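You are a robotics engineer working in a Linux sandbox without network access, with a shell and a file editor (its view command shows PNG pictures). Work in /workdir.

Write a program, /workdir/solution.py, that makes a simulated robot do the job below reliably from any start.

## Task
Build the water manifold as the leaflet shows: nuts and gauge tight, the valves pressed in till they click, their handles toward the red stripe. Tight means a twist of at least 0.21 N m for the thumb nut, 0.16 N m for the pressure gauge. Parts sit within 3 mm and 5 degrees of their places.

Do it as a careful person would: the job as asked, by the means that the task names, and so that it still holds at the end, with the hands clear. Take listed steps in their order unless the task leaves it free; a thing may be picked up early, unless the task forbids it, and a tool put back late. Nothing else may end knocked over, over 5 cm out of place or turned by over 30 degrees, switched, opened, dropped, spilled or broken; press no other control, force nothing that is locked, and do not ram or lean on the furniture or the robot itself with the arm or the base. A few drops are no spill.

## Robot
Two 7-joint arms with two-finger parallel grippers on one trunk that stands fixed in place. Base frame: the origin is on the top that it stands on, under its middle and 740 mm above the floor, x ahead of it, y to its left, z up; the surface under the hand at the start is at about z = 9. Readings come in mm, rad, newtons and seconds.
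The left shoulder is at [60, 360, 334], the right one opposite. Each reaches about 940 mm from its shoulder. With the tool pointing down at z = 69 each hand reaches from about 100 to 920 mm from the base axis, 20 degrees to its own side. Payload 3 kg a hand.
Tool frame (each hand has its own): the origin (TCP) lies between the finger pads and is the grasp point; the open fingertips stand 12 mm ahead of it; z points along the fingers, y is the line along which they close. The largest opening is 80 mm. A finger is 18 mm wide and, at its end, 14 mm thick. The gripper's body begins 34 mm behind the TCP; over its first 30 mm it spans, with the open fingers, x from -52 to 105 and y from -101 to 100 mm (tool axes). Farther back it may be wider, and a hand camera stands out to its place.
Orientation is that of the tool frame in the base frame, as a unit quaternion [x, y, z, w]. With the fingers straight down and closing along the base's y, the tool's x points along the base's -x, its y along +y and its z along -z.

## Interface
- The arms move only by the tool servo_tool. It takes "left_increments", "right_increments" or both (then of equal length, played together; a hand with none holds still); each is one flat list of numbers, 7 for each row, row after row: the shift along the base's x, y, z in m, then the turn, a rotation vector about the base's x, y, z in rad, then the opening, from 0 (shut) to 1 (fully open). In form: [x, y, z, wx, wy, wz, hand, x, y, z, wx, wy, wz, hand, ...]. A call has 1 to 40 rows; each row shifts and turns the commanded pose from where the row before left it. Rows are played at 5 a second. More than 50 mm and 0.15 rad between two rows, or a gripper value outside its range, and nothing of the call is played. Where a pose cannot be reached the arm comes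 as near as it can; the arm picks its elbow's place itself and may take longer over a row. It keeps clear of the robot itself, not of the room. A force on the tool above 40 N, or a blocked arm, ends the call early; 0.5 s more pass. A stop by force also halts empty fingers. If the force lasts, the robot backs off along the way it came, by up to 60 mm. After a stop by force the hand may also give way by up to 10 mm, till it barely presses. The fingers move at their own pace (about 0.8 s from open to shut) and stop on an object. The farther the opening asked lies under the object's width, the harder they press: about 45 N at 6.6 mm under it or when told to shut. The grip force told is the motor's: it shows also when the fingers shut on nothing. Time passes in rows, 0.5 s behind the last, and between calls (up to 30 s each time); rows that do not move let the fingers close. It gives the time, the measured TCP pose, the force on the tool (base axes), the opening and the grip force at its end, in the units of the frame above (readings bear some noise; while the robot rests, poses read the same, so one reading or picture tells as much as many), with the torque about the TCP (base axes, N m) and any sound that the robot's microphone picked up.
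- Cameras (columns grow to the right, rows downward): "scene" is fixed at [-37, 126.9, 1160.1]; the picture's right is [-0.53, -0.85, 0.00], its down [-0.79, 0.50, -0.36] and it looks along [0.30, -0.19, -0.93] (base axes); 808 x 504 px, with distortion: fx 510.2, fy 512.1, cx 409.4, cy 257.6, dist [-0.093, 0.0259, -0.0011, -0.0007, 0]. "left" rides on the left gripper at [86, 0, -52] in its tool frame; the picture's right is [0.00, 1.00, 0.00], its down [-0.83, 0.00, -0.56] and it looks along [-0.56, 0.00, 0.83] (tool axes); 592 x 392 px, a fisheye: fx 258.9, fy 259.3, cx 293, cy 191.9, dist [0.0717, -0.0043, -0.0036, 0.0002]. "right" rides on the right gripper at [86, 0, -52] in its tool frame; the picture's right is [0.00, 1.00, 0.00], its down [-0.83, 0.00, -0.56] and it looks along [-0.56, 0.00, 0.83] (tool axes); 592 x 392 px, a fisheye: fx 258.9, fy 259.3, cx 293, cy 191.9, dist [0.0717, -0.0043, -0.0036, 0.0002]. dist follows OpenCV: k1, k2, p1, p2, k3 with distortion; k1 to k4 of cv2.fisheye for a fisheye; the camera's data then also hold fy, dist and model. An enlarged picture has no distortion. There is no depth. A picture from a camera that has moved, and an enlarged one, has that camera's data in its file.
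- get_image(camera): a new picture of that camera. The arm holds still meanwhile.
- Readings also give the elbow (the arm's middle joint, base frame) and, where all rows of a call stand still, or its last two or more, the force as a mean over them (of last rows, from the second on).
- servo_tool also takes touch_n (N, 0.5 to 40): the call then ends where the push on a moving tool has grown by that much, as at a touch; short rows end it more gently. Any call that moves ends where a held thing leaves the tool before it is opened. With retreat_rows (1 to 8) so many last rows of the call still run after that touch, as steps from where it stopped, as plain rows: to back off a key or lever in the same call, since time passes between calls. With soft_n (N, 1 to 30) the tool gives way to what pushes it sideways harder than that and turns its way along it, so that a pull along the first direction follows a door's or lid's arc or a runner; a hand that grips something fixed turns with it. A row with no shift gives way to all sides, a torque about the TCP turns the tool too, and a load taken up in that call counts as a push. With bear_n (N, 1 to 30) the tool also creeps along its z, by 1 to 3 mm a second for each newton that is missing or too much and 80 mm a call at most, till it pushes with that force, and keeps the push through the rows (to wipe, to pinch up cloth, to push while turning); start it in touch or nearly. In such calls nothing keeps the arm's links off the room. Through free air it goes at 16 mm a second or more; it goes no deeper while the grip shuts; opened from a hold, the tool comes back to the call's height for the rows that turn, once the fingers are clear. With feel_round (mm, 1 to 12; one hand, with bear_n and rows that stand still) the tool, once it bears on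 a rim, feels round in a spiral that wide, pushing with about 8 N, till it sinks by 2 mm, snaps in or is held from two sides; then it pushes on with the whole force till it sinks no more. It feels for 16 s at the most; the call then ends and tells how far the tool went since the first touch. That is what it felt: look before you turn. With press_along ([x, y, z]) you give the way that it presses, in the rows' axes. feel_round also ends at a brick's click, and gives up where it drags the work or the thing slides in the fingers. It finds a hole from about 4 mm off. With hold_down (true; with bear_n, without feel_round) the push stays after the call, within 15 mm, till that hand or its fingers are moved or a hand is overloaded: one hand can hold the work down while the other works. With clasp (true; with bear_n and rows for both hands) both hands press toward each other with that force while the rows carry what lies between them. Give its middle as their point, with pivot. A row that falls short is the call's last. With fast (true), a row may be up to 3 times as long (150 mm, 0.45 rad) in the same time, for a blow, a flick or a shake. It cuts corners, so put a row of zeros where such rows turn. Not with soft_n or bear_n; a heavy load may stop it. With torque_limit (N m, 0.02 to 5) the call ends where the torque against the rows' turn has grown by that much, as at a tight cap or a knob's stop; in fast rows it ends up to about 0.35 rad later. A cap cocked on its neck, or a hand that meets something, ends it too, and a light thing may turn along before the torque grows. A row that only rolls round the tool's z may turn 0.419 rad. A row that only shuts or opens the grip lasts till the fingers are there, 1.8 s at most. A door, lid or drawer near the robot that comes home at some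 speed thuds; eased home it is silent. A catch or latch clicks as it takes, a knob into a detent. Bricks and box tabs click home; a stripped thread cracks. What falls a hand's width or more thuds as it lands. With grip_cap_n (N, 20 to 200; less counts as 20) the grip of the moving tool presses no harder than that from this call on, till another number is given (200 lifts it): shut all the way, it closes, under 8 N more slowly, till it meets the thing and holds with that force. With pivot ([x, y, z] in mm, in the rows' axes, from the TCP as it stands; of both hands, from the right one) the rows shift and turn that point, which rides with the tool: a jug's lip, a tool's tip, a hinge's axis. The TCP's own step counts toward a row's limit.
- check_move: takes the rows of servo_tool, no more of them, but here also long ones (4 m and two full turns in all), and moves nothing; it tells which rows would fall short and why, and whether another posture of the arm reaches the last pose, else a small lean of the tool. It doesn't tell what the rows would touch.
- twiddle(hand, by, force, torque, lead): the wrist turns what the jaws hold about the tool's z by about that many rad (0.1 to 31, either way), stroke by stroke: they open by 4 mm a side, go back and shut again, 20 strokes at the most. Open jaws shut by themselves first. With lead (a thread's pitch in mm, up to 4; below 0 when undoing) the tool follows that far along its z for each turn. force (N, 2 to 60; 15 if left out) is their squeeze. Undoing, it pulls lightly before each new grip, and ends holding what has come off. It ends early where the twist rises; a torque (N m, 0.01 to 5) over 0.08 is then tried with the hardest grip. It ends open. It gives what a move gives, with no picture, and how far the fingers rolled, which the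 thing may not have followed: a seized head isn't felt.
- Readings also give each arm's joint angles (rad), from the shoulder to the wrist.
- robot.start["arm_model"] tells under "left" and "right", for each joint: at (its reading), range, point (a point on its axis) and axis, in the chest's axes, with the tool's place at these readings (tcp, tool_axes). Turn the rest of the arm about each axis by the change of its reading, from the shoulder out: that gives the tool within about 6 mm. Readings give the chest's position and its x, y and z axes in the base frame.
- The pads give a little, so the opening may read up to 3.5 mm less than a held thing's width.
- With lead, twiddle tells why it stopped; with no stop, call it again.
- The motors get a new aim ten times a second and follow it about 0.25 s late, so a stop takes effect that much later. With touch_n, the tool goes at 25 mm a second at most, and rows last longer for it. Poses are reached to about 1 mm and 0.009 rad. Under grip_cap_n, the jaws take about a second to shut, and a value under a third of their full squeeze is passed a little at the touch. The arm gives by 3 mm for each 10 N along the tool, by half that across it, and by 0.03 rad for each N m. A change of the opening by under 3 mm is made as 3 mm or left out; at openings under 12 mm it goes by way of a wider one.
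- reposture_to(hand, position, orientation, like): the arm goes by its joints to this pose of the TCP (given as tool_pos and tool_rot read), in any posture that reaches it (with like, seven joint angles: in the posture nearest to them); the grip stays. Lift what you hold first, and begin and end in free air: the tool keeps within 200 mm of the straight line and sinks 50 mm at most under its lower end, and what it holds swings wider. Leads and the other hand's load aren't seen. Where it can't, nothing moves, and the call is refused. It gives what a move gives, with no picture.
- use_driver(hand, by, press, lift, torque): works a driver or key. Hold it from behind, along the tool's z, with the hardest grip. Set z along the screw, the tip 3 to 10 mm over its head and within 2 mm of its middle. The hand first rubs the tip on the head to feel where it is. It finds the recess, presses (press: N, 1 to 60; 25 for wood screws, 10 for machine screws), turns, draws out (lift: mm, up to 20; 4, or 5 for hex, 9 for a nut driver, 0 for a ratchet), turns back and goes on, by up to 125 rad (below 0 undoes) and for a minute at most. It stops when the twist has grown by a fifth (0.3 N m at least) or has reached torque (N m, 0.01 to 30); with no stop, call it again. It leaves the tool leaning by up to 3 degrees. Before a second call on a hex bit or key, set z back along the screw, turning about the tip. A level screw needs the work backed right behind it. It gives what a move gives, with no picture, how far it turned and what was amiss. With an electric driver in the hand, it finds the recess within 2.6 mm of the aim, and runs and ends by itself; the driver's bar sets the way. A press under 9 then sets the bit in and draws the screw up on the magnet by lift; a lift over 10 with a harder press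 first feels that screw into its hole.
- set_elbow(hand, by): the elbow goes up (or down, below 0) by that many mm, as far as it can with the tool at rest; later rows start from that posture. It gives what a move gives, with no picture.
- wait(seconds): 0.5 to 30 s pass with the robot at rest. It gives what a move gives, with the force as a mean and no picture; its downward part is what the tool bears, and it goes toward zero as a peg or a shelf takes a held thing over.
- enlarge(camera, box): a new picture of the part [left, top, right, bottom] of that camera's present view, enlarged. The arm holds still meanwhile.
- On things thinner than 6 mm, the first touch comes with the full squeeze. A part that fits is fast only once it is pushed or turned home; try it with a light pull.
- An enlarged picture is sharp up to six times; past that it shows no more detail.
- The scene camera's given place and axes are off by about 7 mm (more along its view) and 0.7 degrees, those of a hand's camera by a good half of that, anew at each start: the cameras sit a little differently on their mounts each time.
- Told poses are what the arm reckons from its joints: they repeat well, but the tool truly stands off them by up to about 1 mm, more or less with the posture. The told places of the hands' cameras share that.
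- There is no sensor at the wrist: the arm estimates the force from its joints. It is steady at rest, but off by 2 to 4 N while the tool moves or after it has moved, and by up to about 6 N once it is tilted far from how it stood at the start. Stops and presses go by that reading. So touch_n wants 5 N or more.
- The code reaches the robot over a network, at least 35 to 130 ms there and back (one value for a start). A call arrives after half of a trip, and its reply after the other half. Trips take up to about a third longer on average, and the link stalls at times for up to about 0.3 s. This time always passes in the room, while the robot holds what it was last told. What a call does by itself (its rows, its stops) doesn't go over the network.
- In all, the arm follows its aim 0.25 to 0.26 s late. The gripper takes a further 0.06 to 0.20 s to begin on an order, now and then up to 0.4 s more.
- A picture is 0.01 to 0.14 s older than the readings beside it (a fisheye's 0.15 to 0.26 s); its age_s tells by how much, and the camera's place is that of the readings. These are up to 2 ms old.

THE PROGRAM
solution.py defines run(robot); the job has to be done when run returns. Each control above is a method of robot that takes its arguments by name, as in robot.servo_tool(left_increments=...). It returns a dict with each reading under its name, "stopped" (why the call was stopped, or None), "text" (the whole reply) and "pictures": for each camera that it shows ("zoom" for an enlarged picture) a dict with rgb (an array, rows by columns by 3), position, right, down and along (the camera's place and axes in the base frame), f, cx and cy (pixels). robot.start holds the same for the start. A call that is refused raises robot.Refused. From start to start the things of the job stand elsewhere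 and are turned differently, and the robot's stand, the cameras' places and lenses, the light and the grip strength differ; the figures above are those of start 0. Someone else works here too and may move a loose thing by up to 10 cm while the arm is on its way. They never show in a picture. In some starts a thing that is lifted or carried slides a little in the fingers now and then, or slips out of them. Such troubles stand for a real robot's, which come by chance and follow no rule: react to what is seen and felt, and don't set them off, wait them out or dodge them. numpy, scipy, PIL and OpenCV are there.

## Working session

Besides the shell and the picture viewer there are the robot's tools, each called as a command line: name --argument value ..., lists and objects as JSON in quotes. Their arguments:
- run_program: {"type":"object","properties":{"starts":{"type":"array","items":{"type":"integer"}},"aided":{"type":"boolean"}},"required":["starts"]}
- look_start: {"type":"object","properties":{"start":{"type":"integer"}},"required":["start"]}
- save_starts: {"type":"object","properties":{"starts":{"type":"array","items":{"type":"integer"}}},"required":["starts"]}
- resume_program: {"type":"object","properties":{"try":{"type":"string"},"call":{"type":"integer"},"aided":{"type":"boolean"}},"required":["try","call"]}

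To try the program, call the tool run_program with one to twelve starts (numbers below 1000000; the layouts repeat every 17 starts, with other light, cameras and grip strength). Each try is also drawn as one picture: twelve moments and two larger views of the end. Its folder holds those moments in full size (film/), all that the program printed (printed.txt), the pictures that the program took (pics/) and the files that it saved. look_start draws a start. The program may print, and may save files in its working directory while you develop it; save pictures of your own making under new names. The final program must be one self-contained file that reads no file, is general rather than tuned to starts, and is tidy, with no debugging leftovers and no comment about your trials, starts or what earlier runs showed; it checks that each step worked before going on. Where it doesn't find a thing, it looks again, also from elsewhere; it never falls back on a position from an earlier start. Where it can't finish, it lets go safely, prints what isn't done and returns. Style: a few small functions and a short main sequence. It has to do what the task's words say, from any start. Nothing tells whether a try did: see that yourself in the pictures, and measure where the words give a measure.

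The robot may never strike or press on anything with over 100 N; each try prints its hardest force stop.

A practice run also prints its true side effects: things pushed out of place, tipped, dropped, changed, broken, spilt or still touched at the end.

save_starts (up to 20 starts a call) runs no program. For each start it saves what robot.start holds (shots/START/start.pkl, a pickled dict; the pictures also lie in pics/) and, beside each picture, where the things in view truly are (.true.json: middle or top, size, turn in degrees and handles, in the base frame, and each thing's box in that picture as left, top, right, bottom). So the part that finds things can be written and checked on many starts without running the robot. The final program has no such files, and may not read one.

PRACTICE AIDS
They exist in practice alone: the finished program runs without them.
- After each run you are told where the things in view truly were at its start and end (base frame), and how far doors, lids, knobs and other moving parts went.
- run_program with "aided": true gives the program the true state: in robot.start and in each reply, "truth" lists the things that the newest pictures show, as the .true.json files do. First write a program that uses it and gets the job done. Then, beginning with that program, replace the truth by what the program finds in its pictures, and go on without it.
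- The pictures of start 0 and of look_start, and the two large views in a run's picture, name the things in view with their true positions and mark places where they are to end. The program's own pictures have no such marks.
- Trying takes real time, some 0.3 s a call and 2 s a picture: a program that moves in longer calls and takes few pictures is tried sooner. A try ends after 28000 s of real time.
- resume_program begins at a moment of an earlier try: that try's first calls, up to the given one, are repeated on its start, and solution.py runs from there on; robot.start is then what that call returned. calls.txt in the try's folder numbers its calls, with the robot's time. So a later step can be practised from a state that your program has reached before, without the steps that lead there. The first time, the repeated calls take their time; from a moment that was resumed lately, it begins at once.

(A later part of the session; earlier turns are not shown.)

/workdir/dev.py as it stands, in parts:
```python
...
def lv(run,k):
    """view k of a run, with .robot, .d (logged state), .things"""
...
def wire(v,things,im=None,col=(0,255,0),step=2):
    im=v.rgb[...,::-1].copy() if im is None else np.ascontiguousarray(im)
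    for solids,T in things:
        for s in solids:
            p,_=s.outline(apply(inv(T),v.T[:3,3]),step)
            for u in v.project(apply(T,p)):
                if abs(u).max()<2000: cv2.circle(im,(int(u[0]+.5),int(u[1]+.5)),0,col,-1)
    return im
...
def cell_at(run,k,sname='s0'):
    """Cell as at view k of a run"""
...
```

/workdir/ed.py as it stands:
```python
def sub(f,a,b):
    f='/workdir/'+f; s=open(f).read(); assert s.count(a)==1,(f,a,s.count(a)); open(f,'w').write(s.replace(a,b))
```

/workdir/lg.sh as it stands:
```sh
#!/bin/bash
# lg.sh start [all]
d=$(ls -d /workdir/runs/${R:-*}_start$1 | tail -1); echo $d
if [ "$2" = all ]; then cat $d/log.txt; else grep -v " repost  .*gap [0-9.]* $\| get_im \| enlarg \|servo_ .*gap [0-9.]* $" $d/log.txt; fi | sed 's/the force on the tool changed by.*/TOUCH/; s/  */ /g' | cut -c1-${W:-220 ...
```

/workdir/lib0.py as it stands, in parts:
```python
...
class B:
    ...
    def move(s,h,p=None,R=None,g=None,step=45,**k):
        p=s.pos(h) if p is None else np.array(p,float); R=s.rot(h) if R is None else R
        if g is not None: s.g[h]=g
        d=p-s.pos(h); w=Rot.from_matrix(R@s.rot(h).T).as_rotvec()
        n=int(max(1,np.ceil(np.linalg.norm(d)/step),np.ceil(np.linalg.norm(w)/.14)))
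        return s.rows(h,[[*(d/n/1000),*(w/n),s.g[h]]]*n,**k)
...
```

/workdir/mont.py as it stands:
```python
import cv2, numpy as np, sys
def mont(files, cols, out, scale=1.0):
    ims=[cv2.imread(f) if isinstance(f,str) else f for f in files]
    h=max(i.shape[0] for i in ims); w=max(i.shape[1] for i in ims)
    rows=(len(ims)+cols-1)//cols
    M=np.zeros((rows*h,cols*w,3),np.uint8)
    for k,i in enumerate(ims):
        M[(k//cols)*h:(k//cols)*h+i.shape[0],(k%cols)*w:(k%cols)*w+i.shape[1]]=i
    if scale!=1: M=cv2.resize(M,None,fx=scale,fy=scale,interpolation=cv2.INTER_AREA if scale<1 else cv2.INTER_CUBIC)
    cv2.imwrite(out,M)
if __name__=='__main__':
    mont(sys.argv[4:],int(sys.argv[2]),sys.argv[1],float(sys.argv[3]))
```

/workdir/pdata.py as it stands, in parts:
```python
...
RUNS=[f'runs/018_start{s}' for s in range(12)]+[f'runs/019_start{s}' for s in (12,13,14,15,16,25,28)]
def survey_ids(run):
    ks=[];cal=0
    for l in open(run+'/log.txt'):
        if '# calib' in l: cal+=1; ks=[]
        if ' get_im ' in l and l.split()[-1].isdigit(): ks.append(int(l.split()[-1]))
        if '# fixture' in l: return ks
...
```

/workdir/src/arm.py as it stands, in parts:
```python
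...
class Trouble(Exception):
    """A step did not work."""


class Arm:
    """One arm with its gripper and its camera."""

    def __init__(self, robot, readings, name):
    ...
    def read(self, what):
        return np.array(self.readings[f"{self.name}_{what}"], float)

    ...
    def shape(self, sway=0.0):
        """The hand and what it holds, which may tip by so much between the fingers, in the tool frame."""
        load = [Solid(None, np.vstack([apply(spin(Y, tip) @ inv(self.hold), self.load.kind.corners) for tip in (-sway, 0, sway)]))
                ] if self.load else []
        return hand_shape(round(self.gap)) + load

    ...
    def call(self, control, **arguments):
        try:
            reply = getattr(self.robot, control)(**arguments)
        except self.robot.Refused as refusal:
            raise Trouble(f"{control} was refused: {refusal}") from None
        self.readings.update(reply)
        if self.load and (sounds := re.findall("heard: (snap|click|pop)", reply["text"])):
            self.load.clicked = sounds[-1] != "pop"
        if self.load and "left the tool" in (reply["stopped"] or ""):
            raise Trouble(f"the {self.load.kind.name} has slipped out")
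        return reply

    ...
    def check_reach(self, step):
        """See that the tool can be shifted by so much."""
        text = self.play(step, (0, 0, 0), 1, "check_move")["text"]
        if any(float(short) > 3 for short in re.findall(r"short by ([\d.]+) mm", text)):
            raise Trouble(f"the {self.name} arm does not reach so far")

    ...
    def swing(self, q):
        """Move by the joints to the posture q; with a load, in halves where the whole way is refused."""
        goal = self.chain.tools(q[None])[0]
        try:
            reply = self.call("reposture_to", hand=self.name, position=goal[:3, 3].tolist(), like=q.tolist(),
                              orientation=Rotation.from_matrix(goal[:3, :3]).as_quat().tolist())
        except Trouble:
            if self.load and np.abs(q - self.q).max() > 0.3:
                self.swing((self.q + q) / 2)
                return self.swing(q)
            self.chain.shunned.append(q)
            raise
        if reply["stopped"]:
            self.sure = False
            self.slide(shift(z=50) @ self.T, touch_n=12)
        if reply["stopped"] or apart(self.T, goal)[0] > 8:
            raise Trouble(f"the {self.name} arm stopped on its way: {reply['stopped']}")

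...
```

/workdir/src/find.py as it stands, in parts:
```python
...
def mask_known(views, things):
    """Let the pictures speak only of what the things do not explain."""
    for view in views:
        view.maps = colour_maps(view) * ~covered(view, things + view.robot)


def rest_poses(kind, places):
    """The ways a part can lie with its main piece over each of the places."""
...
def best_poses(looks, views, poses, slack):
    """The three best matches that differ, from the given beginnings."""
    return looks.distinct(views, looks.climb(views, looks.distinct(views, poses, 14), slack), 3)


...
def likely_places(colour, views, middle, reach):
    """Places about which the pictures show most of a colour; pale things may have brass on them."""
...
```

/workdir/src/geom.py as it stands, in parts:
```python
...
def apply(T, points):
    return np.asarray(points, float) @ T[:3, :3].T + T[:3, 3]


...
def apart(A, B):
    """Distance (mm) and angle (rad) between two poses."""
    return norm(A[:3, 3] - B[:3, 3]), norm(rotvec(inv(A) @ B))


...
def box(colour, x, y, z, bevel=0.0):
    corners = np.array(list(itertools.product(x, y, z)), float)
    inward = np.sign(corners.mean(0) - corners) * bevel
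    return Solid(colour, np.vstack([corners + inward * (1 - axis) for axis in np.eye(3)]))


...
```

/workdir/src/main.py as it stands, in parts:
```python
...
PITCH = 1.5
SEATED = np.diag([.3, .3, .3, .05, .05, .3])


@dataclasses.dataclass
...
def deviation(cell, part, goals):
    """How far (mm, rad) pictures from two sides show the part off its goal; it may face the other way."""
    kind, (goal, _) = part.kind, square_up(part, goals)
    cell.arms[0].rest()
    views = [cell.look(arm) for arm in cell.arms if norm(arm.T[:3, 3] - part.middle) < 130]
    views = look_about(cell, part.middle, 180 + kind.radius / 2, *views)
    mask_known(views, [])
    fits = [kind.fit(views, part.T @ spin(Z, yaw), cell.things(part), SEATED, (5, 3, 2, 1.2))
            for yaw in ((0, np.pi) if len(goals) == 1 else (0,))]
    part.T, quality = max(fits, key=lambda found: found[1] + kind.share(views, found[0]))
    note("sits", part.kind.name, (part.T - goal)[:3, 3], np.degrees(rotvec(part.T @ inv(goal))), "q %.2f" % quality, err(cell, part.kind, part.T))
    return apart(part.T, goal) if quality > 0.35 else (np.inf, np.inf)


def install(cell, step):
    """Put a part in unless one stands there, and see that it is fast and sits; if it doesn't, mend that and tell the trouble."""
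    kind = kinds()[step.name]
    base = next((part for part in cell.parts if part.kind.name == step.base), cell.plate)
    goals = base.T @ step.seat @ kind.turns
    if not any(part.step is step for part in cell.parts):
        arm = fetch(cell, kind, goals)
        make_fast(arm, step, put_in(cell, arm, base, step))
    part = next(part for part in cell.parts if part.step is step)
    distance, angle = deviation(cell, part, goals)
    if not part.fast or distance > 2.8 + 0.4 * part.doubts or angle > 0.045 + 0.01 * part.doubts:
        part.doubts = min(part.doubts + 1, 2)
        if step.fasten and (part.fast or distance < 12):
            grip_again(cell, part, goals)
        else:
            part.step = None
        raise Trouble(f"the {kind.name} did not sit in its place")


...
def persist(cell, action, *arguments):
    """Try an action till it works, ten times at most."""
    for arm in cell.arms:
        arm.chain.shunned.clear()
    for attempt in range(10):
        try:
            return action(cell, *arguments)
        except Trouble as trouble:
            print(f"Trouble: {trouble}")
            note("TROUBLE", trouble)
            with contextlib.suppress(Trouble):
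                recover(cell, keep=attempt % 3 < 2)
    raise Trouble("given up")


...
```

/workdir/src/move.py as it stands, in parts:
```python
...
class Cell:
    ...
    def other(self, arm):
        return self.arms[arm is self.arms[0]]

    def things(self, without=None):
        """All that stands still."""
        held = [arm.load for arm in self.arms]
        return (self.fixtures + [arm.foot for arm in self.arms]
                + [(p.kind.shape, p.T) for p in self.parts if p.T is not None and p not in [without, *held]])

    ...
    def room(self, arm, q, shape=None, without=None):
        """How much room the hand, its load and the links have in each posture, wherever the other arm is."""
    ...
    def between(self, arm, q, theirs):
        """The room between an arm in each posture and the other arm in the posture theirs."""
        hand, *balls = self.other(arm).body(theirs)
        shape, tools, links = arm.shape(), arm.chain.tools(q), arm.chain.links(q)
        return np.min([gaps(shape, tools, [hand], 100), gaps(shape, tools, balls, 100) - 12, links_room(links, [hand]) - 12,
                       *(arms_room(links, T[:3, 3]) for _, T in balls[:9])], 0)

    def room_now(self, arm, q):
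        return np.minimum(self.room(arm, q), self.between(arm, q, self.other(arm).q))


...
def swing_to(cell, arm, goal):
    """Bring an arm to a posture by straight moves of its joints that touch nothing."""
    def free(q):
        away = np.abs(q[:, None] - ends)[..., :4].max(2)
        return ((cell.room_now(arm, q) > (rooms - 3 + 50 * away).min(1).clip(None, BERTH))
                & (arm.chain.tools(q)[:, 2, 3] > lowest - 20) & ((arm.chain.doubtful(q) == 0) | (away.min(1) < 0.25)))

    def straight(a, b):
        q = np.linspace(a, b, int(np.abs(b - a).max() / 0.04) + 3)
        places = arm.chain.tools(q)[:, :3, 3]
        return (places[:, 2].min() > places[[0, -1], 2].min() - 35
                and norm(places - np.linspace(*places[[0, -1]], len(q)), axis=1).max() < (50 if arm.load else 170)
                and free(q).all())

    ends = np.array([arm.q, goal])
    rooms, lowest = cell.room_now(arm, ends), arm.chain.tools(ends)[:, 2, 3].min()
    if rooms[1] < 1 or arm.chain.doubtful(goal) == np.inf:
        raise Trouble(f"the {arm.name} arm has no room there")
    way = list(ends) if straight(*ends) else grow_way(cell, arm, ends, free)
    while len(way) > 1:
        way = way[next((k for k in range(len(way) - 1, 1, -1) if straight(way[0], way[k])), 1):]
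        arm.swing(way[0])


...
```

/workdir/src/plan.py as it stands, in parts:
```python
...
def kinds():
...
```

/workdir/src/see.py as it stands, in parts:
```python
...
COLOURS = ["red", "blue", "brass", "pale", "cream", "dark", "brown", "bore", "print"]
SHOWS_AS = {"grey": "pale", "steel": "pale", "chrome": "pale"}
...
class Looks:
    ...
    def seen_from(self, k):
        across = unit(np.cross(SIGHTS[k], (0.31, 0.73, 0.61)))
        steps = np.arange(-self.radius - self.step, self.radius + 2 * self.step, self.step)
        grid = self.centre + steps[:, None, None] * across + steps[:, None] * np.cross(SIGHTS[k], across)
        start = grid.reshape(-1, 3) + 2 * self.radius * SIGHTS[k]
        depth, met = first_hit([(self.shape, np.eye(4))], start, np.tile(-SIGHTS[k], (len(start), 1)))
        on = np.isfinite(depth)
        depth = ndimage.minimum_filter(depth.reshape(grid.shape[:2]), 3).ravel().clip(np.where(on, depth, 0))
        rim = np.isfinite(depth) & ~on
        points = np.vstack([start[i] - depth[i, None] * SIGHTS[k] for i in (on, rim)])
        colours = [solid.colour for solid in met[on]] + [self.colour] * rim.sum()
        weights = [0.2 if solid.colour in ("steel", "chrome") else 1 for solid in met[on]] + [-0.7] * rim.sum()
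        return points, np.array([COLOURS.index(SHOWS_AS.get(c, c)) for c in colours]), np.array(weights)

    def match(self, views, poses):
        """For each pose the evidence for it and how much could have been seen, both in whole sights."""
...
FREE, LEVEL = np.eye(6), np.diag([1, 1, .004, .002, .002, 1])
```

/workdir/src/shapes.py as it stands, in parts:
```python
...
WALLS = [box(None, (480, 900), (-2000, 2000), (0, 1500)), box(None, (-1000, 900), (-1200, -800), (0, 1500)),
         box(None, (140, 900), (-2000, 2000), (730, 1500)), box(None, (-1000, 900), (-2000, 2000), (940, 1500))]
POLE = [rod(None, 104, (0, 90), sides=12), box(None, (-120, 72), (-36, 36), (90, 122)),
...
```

View /tmp/a.png

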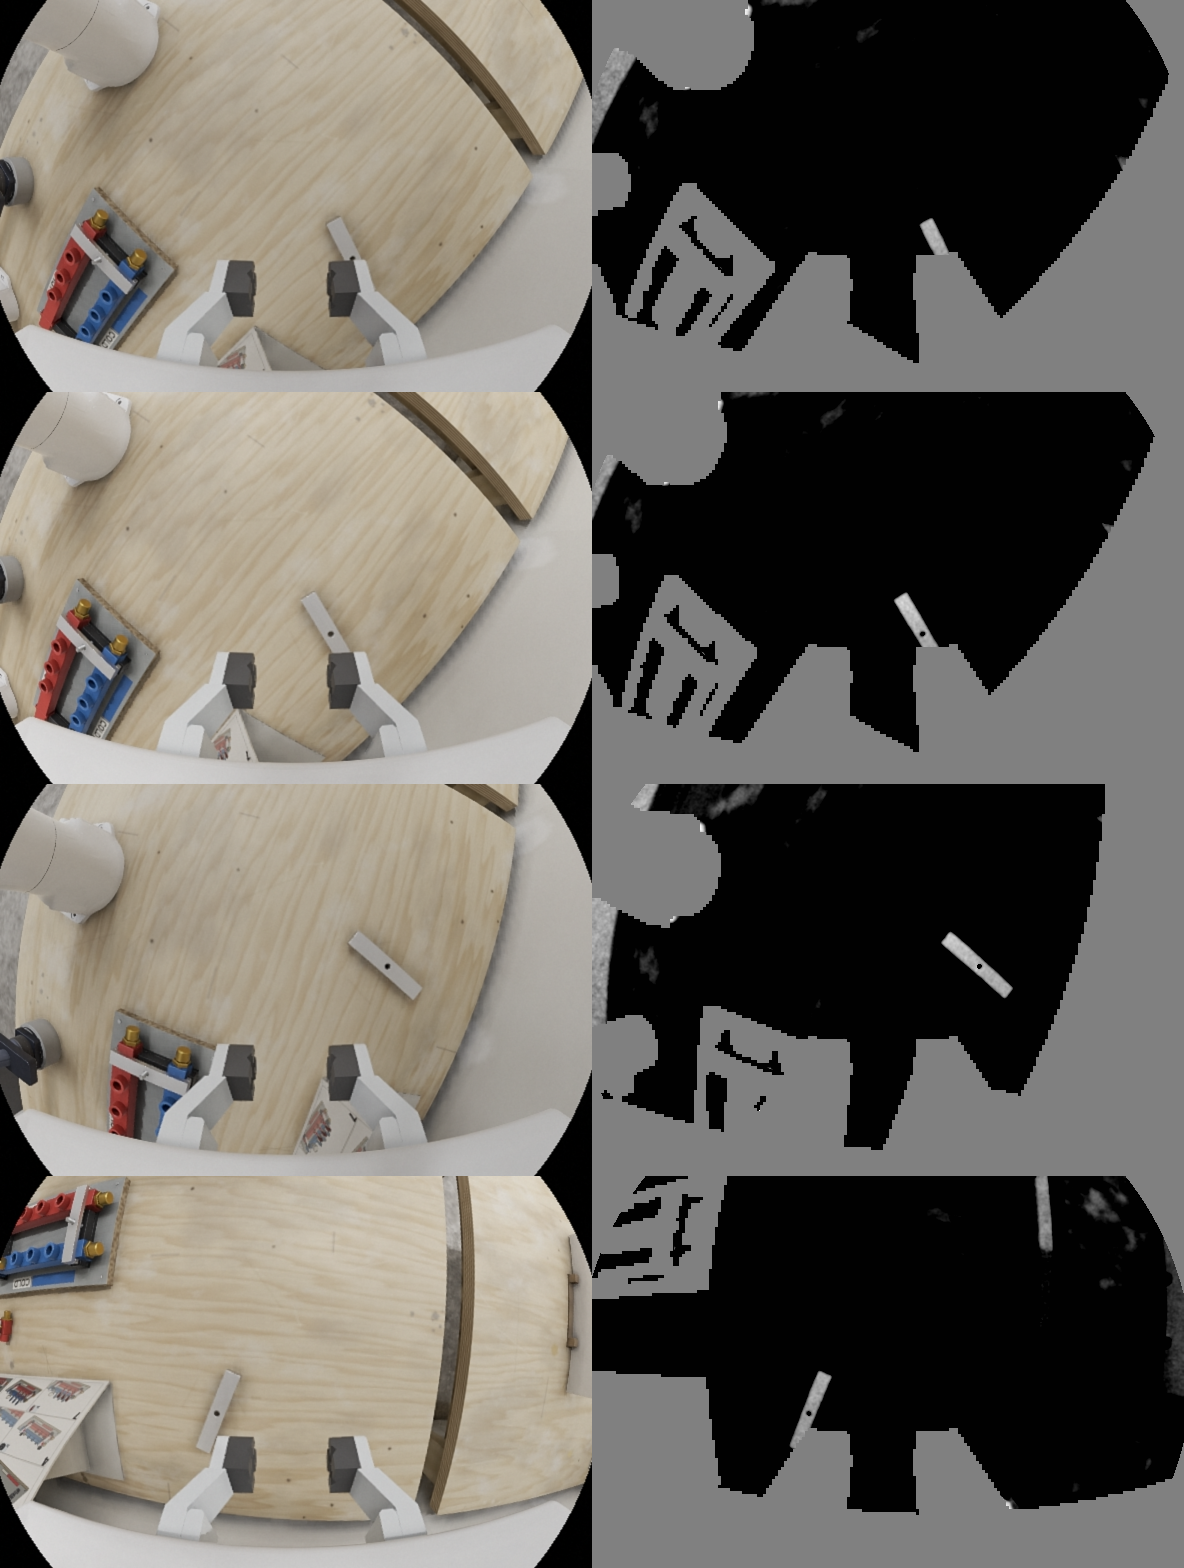

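```bash
cd /workdir && export OMP_NUM_THREADS=1 OPENBLAS_NUM_THREADS=1 && cat > a_.py <<'E'
from dev import *
run='runs/029_start70'
kind=kinds()['strap']
T=[p.T for p in cell_at(run,87).parts if p.kind is kind and not p.step][0]
for ks in (range(9,17),range(47,55),range(57,65),range(67,75),range(77,85)):
    vs=[lv(run,k) for k in ks]; cell=cell_at(run,max(ks[-1],54)); mask_known(vs,cell.things())
    print('true',kind.match(vs,T[None]),[tuple(np.round(np.ravel(kind.match([v],T[None])),2)) for v in vs])
    P=likely_places('pale',vs,apply(cell.plate.T,(40,0,0)),(400,740))[:24]
    print(P[:,:2].round().tolist())
    poses=best_poses(kind,vs,rest_poses(kind,P),LEVEL)
    print([ (apply(U,kind.centre),np.ravel(kind.match(vs,U[None]))) for U in poses])
    if ks[0]==67:
        ims=[np.hstack([wire(v,[(kind.shape,U) for U in poses]),np.dstack([(v.maps[...,3]*127+128).astype(np.uint8)]*3)]) for v in vs]
        cv2.imwrite('/tmp/a.png',cv2.resize(np.hstack([np.vstack(ims[:4]),np.vstack(ims[4:])]),None,fx=.7,fy=.7,interpolation=cv2.INTER_AREA))
E
python3 a_.py | sed 's/np.float64//g'
```

```text
true (array([0.62]), array([1.53])) [((0.0), (0.0)), ((0.0), (0.0)), ((0.0), (0.0)), ((0.0), (0.0)), ((0.0), (0.0)), ((0.27), (0.58)), ((0.35), (0.95)), ((0.0), (0.0))]
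[[238.0, -132.0], [338.0, -132.0], [242.0, 44.0], [334.0, 32.0], [-10.0, -780.0], [238.0, -32.0], [-46.0, -780.0], [222.0, -780.0], [238.0, -764.0], [146.0, 216.0], [458.0, 292.0], [630.0, -772.0], [310.0, -768.0], [566.0, -772.0], [370.0, -780.0], [290.0, 504.0], [350.0, -172.0], [122.0, -780.0], [238.0, 124.0], [518.0, -780.0], [126.0, -764.0], [370.0, 496.0], [426.0, -768.0], [330.0, 116.0]]
[(array([249.27, -36.21,   8.52]), array([1.09, 2.06])), (array([250.16,   8.65,   8.61]), array([1.07, 1.9 ])), (array([249.48, -60.16,   8.57]), array([1.01, 1.98]))]
true (array([0.37]), array([0.79])) [((0.0), (0.0)), ((0.0), (0.0)), ((0.0), (0.0)), ((0.0), (0.0)), ((0.0), (0.0)), ((0.21), (0.39)), ((0.16), (0.4)), ((0.0), (0.0))]
[[-62.0, -780.0], [554.0, -780.0], [482.0, -780.0], [-6.0, -760.0], [234.0, -772.0], [426.0, -780.0], [54.0, -764.0], [378.0, -780.0], [326.0, -780.0], [682.0, -780.0], [658.0, -780.0], [614.0, 348.0], [546.0, 372.0], [462.0, -168.0], [66.0, -272.0], [62.0, -448.0], [298.0, -148.0], [718.0, -780.0], [526.0, -572.0], [554.0, 332.0], [522.0, -320.0]]
[(array([ 527.1 , -352.79,   12.04]), array([0.32, 0.87])), (array([ 502.65, -337.03,   12.05]), array([0.31, 0.86])), (array([ 473.29, -165.62,   12.01]), array([0.28, 0.77]))]
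true (array([0.45]), array([1.04])) [((0.0), (0.0)), ((0.0), (0.0)), ((0.0), (0.0)), ((0.0), (0.0)), ((0.0), (0.0)), ((0.19), (0.4)), ((0.26), (0.64)), ((0.0), (0.0))]
[[-50.0, -780.0], [246.0, -780.0], [98.0, -780.0], [394.0, -780.0], [-34.0, -756.0], [422.0, -768.0], [370.0, -764.0], [626.0, -764.0], [646.0, -780.0], [74.0, -760.0], [546.0, -772.0], [510.0, -768.0], [546.0, 372.0], [626.0, 344.0], [462.0, -168.0], [66.0, -448.0], [730.0, -780.0], [66.0, -272.0], [526.0, -320.0], [418.0, -540.0], [526.0, -576.0], [294.0, -148.0]]
[(array([ 447.33, -108.3 ,   12.04]), array([0.4 , 0.78])), (array([ 494.14, -323.91,   11.94]), array([0.38, 0.77])), (array([ 532.08, -313.47,   11.9 ]), array([0.36, 0.97]))]
true (array([0.34]), array([0.98])) [((0.0), (0.0)), ((0.0), (0.0)), ((0.0), (0.0)), ((0.0), (0.0)), ((0.0), (0.0)), ((0.0), (0.0)), ((0.33), (0.9)), ((0.01), (0.07))]
[[14.0, -780.0], [-70.0, -472.0], [230.0, -780.0], [202.0, -780.0], [498.0, -780.0], [402.0, -780.0], [686.0, -780.0], [66.0, -272.0], [462.0, -168.0], [66.0, -448.0], [414.0, -536.0], [566.0, 364.0], [-70.0, 472.0], [614.0, 348.0], [726.0, -780.0], [526.0, -576.0], [298.0, -148.0]]
[(array([ 425.15, -139.82,   12.05]), array([0.39, 0.93])), (array([ 440.83, -159.53,   12.28]), array([0.37, 0.96])), (array([ 447.48, -163.9 ,   11.97]), array([0.35, 0.85]))]
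true (array([0.77]), array([1.73])) [((0.0), (0.0)), ((0.0), (0.0)), ((0.0), (0.0)), ((0.0), (0.0)), ((0.0), (0.0)), ((0.56), (0.92)), ((0.21), (0.8)), ((0.0), (0.0))]
[[-42.0, -780.0], [210.0, -780.0], [74.0, -780.0], [554.0, -780.0], [502.0, -780.0], [438.0, -780.0], [342.0, -780.0], [146.0, -780.0], [-70.0, -752.0], [-34.0, -752.0], [226.0, -752.0], [442.0, -752.0], [502.0, -752.0], [74.0, -752.0], [554.0, -752.0], [338.0, -752.0], [642.0, -780.0], [634.0, -756.0], [730.0, -780.0], [546.0, 372.0], [66.0, -444.0], [66.0, -272.0], [462.0, -168.0], [626.0, 344.0]]
[(array([584.35, 357.05,   8.52]), array([0.79, 1.73])), (array([584.02, 356.9 ,   8.48]), array([0.74, 1.76])), (array([586.63, 358.97,   8.4 ]), array([0.6 , 1.63]))]
```

View /tmp/a.png

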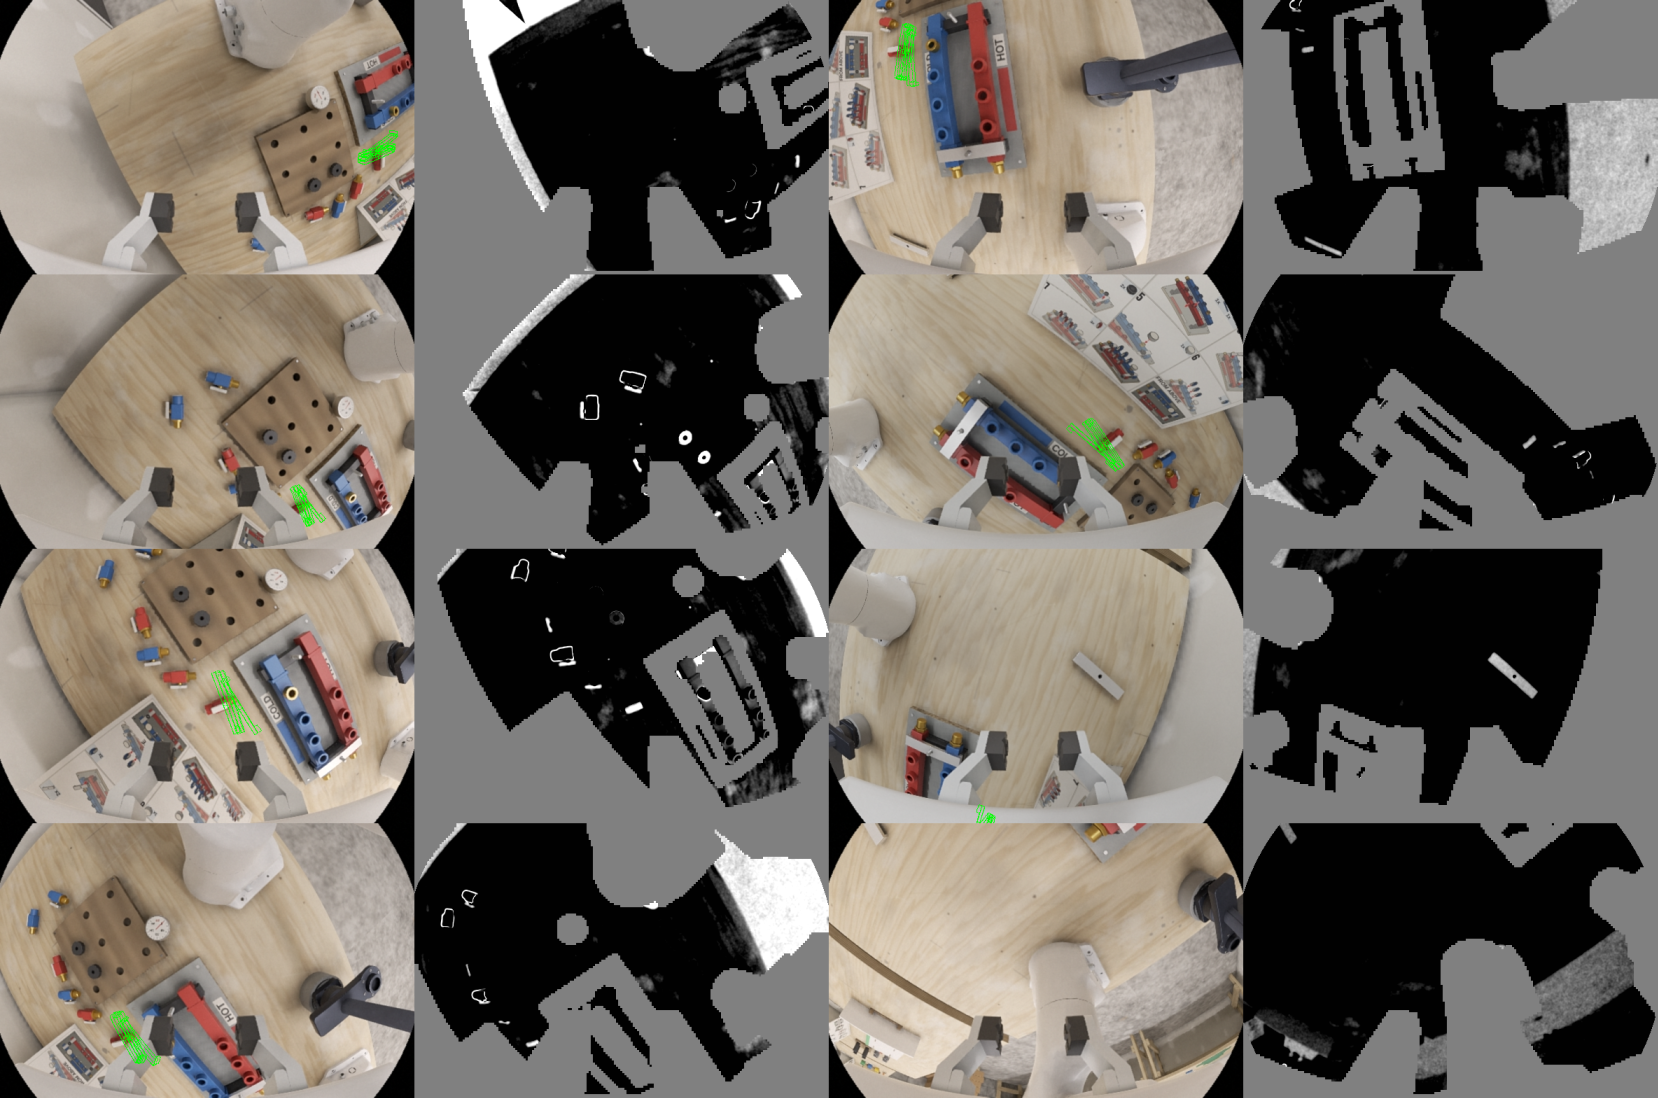

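```bash
cd /workdir && export OMP_NUM_THREADS=1 OPENBLAS_NUM_THREADS=1 && cat > e_.py <<'E'
from ed import sub
sub('src/see.py','''        weights = [0.2 if solid.colour in ("steel", "chrome") else 1 for solid in met[on]] + [-0.7] * rim.sum()
        return points, np.array([COLOURS.index(SHOWS_AS.get(c, c)) for c in colours]), np.array(weights)
''','''        trust = np.array([0.2 if solid.colour in ("steel", "chrome") else 1 for solid in met[on]])
        weights = np.append(trust / trust.mean(), [-0.7] * rim.sum())
        return points, np.array([COLOURS.index(SHOWS_AS.get(c, c)) for c in colours]), weights
''')
sub('src/shapes.py','''box(None, (-1000, 900), (-2000, 2000), (940, 1500))]''','''box(None, (-1000, 900), (-2000, 2000), (940, 1500)),
         box(None, (-1000, 900), (-1200, -745), (-9, 0.1)), box(None, (-1000, 900), (745, 2000), (-9, 0.1))]''')
E
python3 e_.py; cat p1.py; cat pdata.py; python3 a_.py | sed 's/np.float64//g' | grep -v "^true"
```

```text
from pdata import *
import dev,time
dev.note=lambda *a:None
def one(run):
    LOGH.clear(); t0=time.time()
    cell,views=empty_cell(run); tr=truths(run)
    find_parts(cell,views,apply(cell.plate.T,(40,0,0)),(340,720))
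    out=[]
    for p in cell.parts:
        if p.T is None: out.append(p.kind.name+' NONE'); continue
        e,dt,t=terr(p.kind,p.T,tr)
        if e>3 or abs(dt)>5: out.append('%s e%.0f dt%.0f(%s)'%(p.kind.name,e,dt,t and t['tilt']))
    H=[(k.name,*terr(k,T,tr)[:2],ev,sh,q,rests,free,T) for k,T,ev,sh,q,rests,free in LOGH]
    print(run[9:],'%.0fs'%(time.time()-t0),out,flush=True)
    return run,H,[(p.kind.name,p.T) for p in cell.parts]
if __name__=='__main__':
    import multiprocessing as mp
    runs=[r for r in RUNS if len(sys.argv)<2 or r.split('start')[1] in sys.argv[1:]]
    with mp.Pool(2) as P: res=P.map(one,runs,1)
    pickle.dump(res,open('/tmp/p1.pkl','wb'))
from dev import *
NAMES={'red bar':'hot water manifold','blue bar':'cold water manifold','red valve':'hot outlet valve','blue valve':'cold outlet valve','nut':'thumb nut','gauge':'pressure gauge','strap':'clamp strap'}
RUNS=[f'runs/018_start{s}' for s in range(12)]+[f'runs/019_start{s}' for s in (12,13,14,15,16,25,28)]
def survey_ids(run):
    ks=[];cal=0
    for l in open(run+'/log.txt'):
        if '# calib' in l: cal+=1; ks=[]
        if ' get_im ' in l and l.split()[-1].isdigit(): ks.append(int(l.split()[-1]))
        if '# fixture' in l: return ks
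def truths(run):
    T=[]
    for k in survey_ids(run):
        for t in pickle.load(open(f'{run}/v{k:03d}.pkl','rb'))['truth'] or []:
            if not any(np.linalg.norm(np.subtract(t['centre'],u['centre']))<3 for u in T): T.append(t)
    return T
def empty_cell(run):
    ks=survey_ids(run); cell=cell_at(run,ks[-1]); cell.parts=[Part(kinds()[n]) for n,c in COUNTS.items() for _ in range(c)]
    return cell,[lv(run,k) for k in ks]
def terr(kind,T,tr):
    c=apply(T,kind.centre); t=min([t for t in tr if t['name']==NAMES[kind.name]],key=lambda t:np.linalg.norm(c-t['centre']),default=None)
    if t is None: return 999,999,None
    return np.linalg.norm(c-t['centre']),np.degrees(np.arccos(np.clip(T[2,2],-1,1)))-t['tilt'],t
def crop(v,c,r=60,size=200,im=None):
    u=v.project(np.array(c,float)); s=np.linalg.norm(v.project(np.add(c,r*v.T[:3,0]))-u)
    im=v.rgb[...,::-1] if im is None else im
    M=np.array([[size/2/s,0,size/2-u[0]*size/2/s],[0,size/2/s,size/2-u[1]*size/2/s]])
    return cv2.warpAffine(np.ascontiguousarray(im),M,(size,size),flags=cv2.INTER_CUBIC)
[[238.0, -132.0], [338.0, -132.0], [242.0, 44.0], [334.0, 32.0], [-10.0, -780.0], [238.0, -32.0], [-46.0, -780.0], [222.0, -780.0], [238.0, -764.0], [146.0, 216.0], [458.0, 292.0], [630.0, -772.0], [310.0, -768.0], [566.0, -772.0], [370.0, -780.0], [290.0, 504.0], [350.0, -172.0], [122.0, -780.0], [238.0, 124.0], [518.0, -780.0], [126.0, -764.0], [370.0, 496.0], [426.0, -768.0], [330.0, 116.0]]
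[(array([249.5 , -43.42,   8.54]), array([1.22, 2.22])), (array([248.85, -22.14,   8.71]), array([1.2 , 2.22])), (array([248.95, -35.18,   8.45]), array([1.18, 2.15]))]
[[-62.0, -780.0], [554.0, -780.0], [482.0, -780.0], [-6.0, -760.0], [234.0, -772.0], [426.0, -780.0], [54.0, -764.0], [378.0, -780.0], [326.0, -780.0], [682.0, -780.0], [658.0, -780.0], [614.0, 348.0], [546.0, 372.0], [462.0, -168.0], [66.0, -272.0], [62.0, -448.0], [298.0, -148.0], [718.0, -780.0], [526.0, -572.0], [554.0, 332.0], [522.0, -320.0]]
[(array([584.56, 356.01,   8.35]), array([0.42, 0.88])), (array([584.36, 355.46,   8.51]), array([0.4 , 0.91])), (array([585.07, 359.25,   8.67]), array([0.35, 0.91]))]
[[-50.0, -780.0], [246.0, -780.0], [98.0, -780.0], [394.0, -780.0], [-34.0, -756.0], [422.0, -768.0], [370.0, -764.0], [626.0, -764.0], [646.0, -780.0], [74.0, -760.0], [546.0, -772.0], [510.0, -768.0], [546.0, 372.0], [626.0, 344.0], [462.0, -168.0], [66.0, -448.0], [730.0, -780.0], [66.0, -272.0], [526.0, -320.0], [418.0, -540.0], [526.0, -576.0], [294.0, -148.0]]
[(array([584.64, 357.45,   8.4 ]), array([0.53, 1.15])), (array([584.29, 356.57,   8.16]), array([0.53, 1.17])), (array([585.61, 358.49,   8.59]), array([0.43, 1.27]))]
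[[14.0, -780.0], [-70.0, -472.0], [230.0, -780.0], [202.0, -780.0], [498.0, -780.0], [402.0, -780.0], [686.0, -780.0], [66.0, -272.0], [462.0, -168.0], [66.0, -448.0], [414.0, -536.0], [566.0, 364.0], [-70.0, 472.0], [614.0, 348.0], [726.0, -780.0], [526.0, -576.0], [298.0, -148.0]]
[(array([587.06, 357.54,   8.47]), array([0.48, 1.09])), (array([584.2 , 357.31,   8.49]), array([0.47, 1.12])), (array([586.36, 357.09,   8.57]), array([0.45, 1.07]))]
[[-42.0, -780.0], [210.0, -780.0], [74.0, -780.0], [554.0, -780.0], [502.0, -780.0], [438.0, -780.0], [342.0, -780.0], [146.0, -780.0], [-70.0, -752.0], [-34.0, -752.0], [226.0, -752.0], [442.0, -752.0], [502.0, -752.0], [74.0, -752.0], [554.0, -752.0], [338.0, -752.0], [642.0, -780.0], [634.0, -756.0], [730.0, -780.0], [546.0, 372.0], [66.0, -444.0], [66.0, -272.0], [462.0, -168.0], [626.0, 344.0]]
[(array([584.97, 356.96,   8.34]), array([0.84, 1.89])), (array([584.3 , 357.16,   8.46]), array([0.78, 1.91])), (array([582.27, 355.8 ,  12.01]), array([0.7 , 1.42]))]
```

```bash
cd /workdir && export OMP_NUM_THREADS=1 OPENBLAS_NUM_THREADS=1 && sed -i 's/(-9, 0.1))/(0, 3))/g' src/shapes.py && python3 a_.py | sed 's/np.float64//g' | grep -v "^true" | sed -n '3~2p' && cat > e_.py <<'E'
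from ed import sub
sub('pdata.py',"def survey_ids(run):","if os.environ.get('NEW'): RUNS=sorted(glob.glob('runs/02[679]_start*'))\ndef survey_ids(run):")
E
python3 e_.py; (python3 p1.py; NEW=1 python3 p1.py) > /tmp/p1.txt 2>&1 &
sleep 520; cat /tmp/p1.txt
```

```text
[[614.0, 348.0], [546.0, 372.0], [462.0, -168.0], [66.0, -272.0], [62.0, -448.0], [298.0, -148.0], [526.0, -572.0], [554.0, 332.0], [522.0, -320.0]]
[[546.0, 372.0], [626.0, 344.0], [462.0, -168.0], [66.0, -448.0], [66.0, -272.0], [526.0, -320.0], [418.0, -540.0], [526.0, -576.0], [294.0, -148.0]]
[[-70.0, -472.0], [66.0, -272.0], [462.0, -168.0], [66.0, -448.0], [414.0, -536.0], [566.0, 364.0], [-70.0, 472.0], [614.0, 348.0], [526.0, -576.0], [298.0, -148.0]]
[[546.0, 372.0], [66.0, -444.0], [66.0, -272.0], [462.0, -168.0], [626.0, 344.0], [418.0, -540.0], [526.0, -320.0], [294.0, -156.0], [526.0, -576.0]]
start0 33s []
start1 40s []
start2 27s []
start3 30s []
start4 27s ['blue valve e11 dt-1(91)', 'strap e3 dt0(0)']
start5 27s []
start7 27s []
start6 44s ['gauge e4 dt2(0)']
start8 25s []
start9 38s []
start10 35s []
start11 32s []
start12 41s ['red valve e3 dt-1(91)']
start13 37s []
start14 32s []
start15 26s ['red valve e7 dt0(0)']
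start25 29s []
start16 37s []
start28 25s []
start35 31s []
start36 47s []
start37 30s []
start41 29s []
start39 43s ['strap e4 dt1(0)']
start43 28s []
start42 29s []
start45 28s []
start44 32s []
start46 33s []
start47 31s []
```

```bash
cd /workdir && cat > e_.py <<'E'
from ed import sub
sub('src/arm.py','''    """A step did not work."""
''','''    """A step did not work."""


class NoWay(Trouble):
    """An arm does not get to where it should."""
''')
sub('src/arm.py','raise Trouble(f"{control} was refused','raise NoWay(f"{control} was refused')
sub('src/arm.py','raise Trouble(f"the {self.name} arm does not reach','raise NoWay(f"the {self.name} arm does not reach')
sub('src/arm.py','''        except Trouble:
            if self.load and np''','''        except NoWay:
            if self.load and np''')
sub('src/arm.py','raise Trouble(f"the {self.name} arm stopped','raise NoWay(f"the {self.name} arm stopped')
s=open('src/move.py').read().replace('Trouble','NoWay'); open('src/move.py','w').write(s)
sub('src/move.py','''    def room_now(self, arm, q):
        return np.minimum(self.room(arm, q), self.between(arm, q, self.other(arm).q))
''','''    def room_now(self, arm, q, shape=None):
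        return np.minimum(self.room(arm, q, shape), self.between(arm, q, self.other(arm).q))
''')
sub('src/move.py','if rooms[1] < 1 or arm','if cell.room_now(arm, ends, arm.shape(0.1))[1] < 1 or arm')
sub('src/main.py','''    """How far (mm, rad) pictures from two sides show the part off its goal; it may face the other way."""''',
'''    """How far pictures from two sides show the part aside of its goal, above it (mm) and turned (rad), even half round."""''')
sub('src/main.py','''    return apart(part.T, goal) if quality > 0.35 else (np.inf, np.inf)
''','''    off = (part.T - goal)[:3, 3]
    return np.array([norm(off[:2]), off[2], apart(part.T, goal)[1]] if quality > 0.35 else [np.inf] * 3)
''')
sub('src/main.py','''    distance, angle = deviation(cell, part, goals)
    if not part.fast or distance > 2.8 + 0.4 * part.doubts or angle > 0.045 + 0.01 * part.doubts:
        part.doubts = min(part.doubts + 1, 2)
        if step.fasten and (part.fast or distance < 12):
''','''    off = deviation(cell, part, goals)
    if not part.fast or (off > LOOKS_SEATED * (1 + min(part.doubts, 3) / 5)).any():
        part.doubts += 1
        if step.fasten and (part.fast or off.max() < 12):
''')
sub('src/main.py','''SEATED = np.diag([.3, .3, .3, .05, .05, .3])
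''','''SEATED = np.diag([.3, .3, .3, .05, .05, .3])
LOOKS_SEATED = np.array([3.5, 2.6, 0.045])
''')
sub('src/main.py','''"""Try an action till it works, ten times at most."""''','''"""Try an action till it works, fifteen times at most."""''')
sub('src/main.py','range(10):\n        try','range(15):\n        try')
E
python3 e_.py; sleep 300; cat /tmp/p1.txt | tail -26; for k in "blue bar" "red bar" strap nut gauge "blue valve" "red valve"; do grep -h "sits $k" runs/02[679]_start*/log.txt | sed 's/.*sits [a-z ]*//; s/[][]/ /g' | awk -v k="$k" '{n++; l=sqrt($1*$1+$2*$2); a=sqrt($4*$4+$5*$5+$6*$6); if(l>L)L=l; if($3>Z)Z=$3; if(a>2)A++; if(Q==""||$8<Q)Q=$8; s+=$3} END{print k,n,"maxlat",L,"maxz",Z,"meanz",s/n,"ang>2:",A,"minq",Q}'; done
```

```text
start47 31s []
start51 23s []
start50 32s []
start52 30s []
start55 25s []
start57 28s []
start59 27s []
start60 25s []
start62 24s []
start64 24s ['blue valve e12 dt2(17)']
start63 30s []
start65 25s []
start66 23s ['red valve e8 dt0(0)']
start67 27s []
start69 32s []
start70 24s []
start71 24s []
start72 22s []
start73 23s []
start75 22s []
start76 21s []
start77 23s []
start78 22s []
start79 27s []
start80 25s []
start81 24s []
blue bar 36 maxlat 2.65002 maxz 0.91 meanz 0.234722 ang>2:  minq 0.53
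red bar 35 maxlat 1.90205 maxz 1.88 meanz 0.220857 ang>2:  minq 0.50
strap 73 maxlat 3.13428 maxz 1.51 meanz -0.106575 ang>2:  minq 0.53
nut 71 maxlat 3.03422 maxz 1.66 meanz -0.366197 ang>2:  minq 0.58
gauge 44 maxlat 3.07391 maxz 0.8 meanz -1.32773 ang>2: 1 minq 0.46
blue valve 111 maxlat 2.64881 maxz 2.05 meanz 0.315856 ang>2: 9 minq 0.56
red valve 106 maxlat 2.81215 maxz 2.91 meanz 0.503585 ang>2: 4 minq 0.57
```

```bash
cd /workdir && grep "sits .* valve" runs/02[679]_start*/log.txt | sed 's/[][]/ /g; s/  */ /g' | awk '{a=sqrt($9*$9+$10*$10+$11*$11); if($8>1.8||a>2)print}' | cut -c1-140; R=029 W=140 ./lg.sh 77 | grep -v "search\|^ \[" | grep -B6 -A3 "TROUBLE" | head -70
```

```text
runs/026_start39/log.txt: # sits blue valve -1.49 2.19 2.05 -0.7 -0.81 -2. q 0.62 ERR -1.7 2.2 1.1 tilt 1/3
runs/026_start39/log.txt: # sits red valve 1.69 0.6 2.32 0.01 0.74 0.21 q 0.76 ERR 0.5 0.9 1.3 tilt 1/2
runs/026_start39/log.txt: # sits red valve 0.09 1.19 1.75 -0.18 -0.69 3.04 q 0.57 ERR -1.6 1.3 0.5 tilt 1/1
runs/026_start43/log.txt: # sits red valve -0.05 1.38 2.91 -0.92 0.42 0.57 q 0.67 ERR 0.3 1.4 1.5 tilt 1/3
runs/026_start43/log.txt: # sits red valve 0.83 -0.13 2.02 -0.44 0.44 -1.08 q 0.68 ERR 0.2 0.8 0.3 tilt 1/1
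runs/026_start47/log.txt: # sits blue valve -0.76 1.2 1.28 -1.17 -0.23 4.03 q 0.65 ERR -0.3 1. 0.8 tilt 1/3
runs/027_start51/log.txt: # sits blue valve 1.56 -1.1 0.65 -0.61 -0. -179.13 q 0.75 ERR 0.3 -0.5 0.2 tilt 1/2
runs/027_start55/log.txt: # sits blue valve -1.1 0.08 0.69 1.31 0.07 -179.84 q 0.78 ERR -0.3 -0.1 0.5 tilt 0/1
runs/027_start57/log.txt: # sits red valve -0.04 2.16 2.16 -0.85 0.35 0.83 q 0.74 ERR 0.4 1.4 1.2 tilt 1/4
runs/027_start59/log.txt: # sits red valve 0.47 0.13 1.08 -0.03 0.07 2.11 q 0.81 ERR 0.2 -0.4 0.3 tilt 0/0
runs/027_start60/log.txt: # sits blue valve 0.39 -0.18 0.3 0.75 -0.69 -179.52 q 0.69 ERR 0.5 0.3 -0.4 tilt 0/1
runs/027_start63/log.txt: # sits red valve 0.11 2.81 1.61 -0.26 -0.21 -3.22 q 0.73 ERR -0.2 1.3 0.3 tilt 0/3
runs/027_start63/log.txt: # sits red valve 0.58 -0.27 0.05 0.61 0.1 179.68 q 0.77 ERR -0.3 -0.3 -0.3 tilt 0/0
runs/027_start64/log.txt: # sits blue valve -0.24 -0.75 -0.31 -0.22 -0.42 4.52 q 0.69 ERR 0.1 0.4 -0.8 tilt 1/1
runs/027_start64/log.txt: # sits blue valve 0.21 -0.84 -0.03 -0.23 0.09 -179.96 q 0.89 ERR 0.4 -0.5 -0.5 tilt 0/0
runs/027_start64/log.txt: # sits blue valve -0.47 -0.23 -0.03 0.21 0.29 -94.29 q 0.75 ERR 0.3 -0.2 -0.4 tilt 0/0
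runs/027_start66/log.txt: # sits blue valve 0.88 -1.25 0.46 -0.18 -0.86 -179.2 q 0.75 ERR 0.4 -0.3 0.5 tilt 0/0
 # slid? [12.74 0.03 14.16] [-0.01 9.19 0. ] q 0.85 score 0.58 ERR [ 9.2 7. -15.4] tilt 36/32
 # meet 8 [-42.52 1.93 13. ] [ 0.26 -0.97 0. ] [[ -0.1 -0.37 -0.92]
 # hold strap [-0. -0. -0.] [0. 0. 0.] q 0.00 ERR [-13. -4.1 -13.4] tilt 48/40
 # slid? [ 6.18 -0.04 -0.94] [ 0. -2.05 -0.05] q 0.28 score 0.09 ERR [-19.3 -3.1 -11.9] tilt 46/40
 # hold strap [-0.48 -0. -0.47] [ 0. -0.53 0. ] q 0.18 ERR [ 6.3 -0.2 -22.1] tilt 0/7
 # slid? [ 24.72 0.14 -25.56] [-0. 1.52 0.01] q 0.80 score 0.50 ERR [ 41.2 -0.2 -17.3] tilt 2/7
 # TROUBLE the strap has slid in the fingers
 # meet 24 [25. 0. 11.] [0. 0. 1.] [[ -0.01 -0.8 -0.6 ]
 # hold strap [ 0.15 -0.19 0.13] [ 0. 0.32 -0. ] q 0.15 ERR [-16.4 -14.2 38.5] tilt 90/82
 # slid? [-22.07 -0.34 1.77] [-0.01 -4.68 -0.06] q 0.43 score 0.17 ERR [-7.8 -3.4 21.9] tilt 85/82
 # meet 24 [50.52 0. 11.07] [-0.26 0. 0.97] [[ -0.35 -0.86 -0.37]
 # hold strap [ 0. -0.28 -0.12] [-0.01 -0.07 -0.06] q 0.54 ERR [ 9.9 -0.8 21. ] tilt 99/96
 # slid? [-20.54 -0.3 9.42] [-0. -0.99 -0.07] q 0.89 score 0.64 ERR [1. 0.7 0.4] tilt 98/96
 # hold strap [-0. -0. 0.] [ 0. -0. -0.] q 0.00 ERR [1.8 1.2 0.3] tilt 0/3
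 # slid? [28.61 0.27 -0.06] [-0.02 6.2 0.03] q 0.68 score 0.39 ERR [ 24.9 1. -15.3] tilt 6/3
 # TROUBLE the strap has slid in the fingers
 # meet 24 [24.48 0. 11.07] [0.26 0. 0.97] [[ -0.04 -0.87 -0.49]
 # hold strap [-0.02 0.17 0.27] [-0.02 0.15 -0.11] q 0.30 ERR [ -6. -13.6 24.1] tilt 99/90
 # slid? [-11.49 -0.28 -2.08] [-0.06 4.15 -0.38] q 0.57 score 0.35 ERR [-2.9 -6.3 15. ] tilt 103/90
 # hold strap [ 0. -0. 0.] [ 0. -0. 0.] q 0.00 ERR [ 13.5 0.3 -10.3] tilt 0/13
 # slid? [17.5 0.13 -2.55] [-0.01 -4.46 0.02] q 0.79 score 0.54 ERR [ 28.6 0. -20.5] tilt 4/13
 # TROUBLE the strap has slid in the fingers
 # pick strap left 36 [-1.29 0. 17.83] [ 0.26 0. -0.97] [ 0.26 0.03 -0.97]
 # last look [ 0.21 0.01 -0. ] [-0. 0. -0.19] q 0.99 ERR [ 0.3 -0.8 -0.5] tilt 0/0
 # hold strap [ 0.3 0.09 -0.14] [-0. -0.03 0.04] q 0.70 ERR [ 0.1 -0.2 -0.3] tilt 0/0
```

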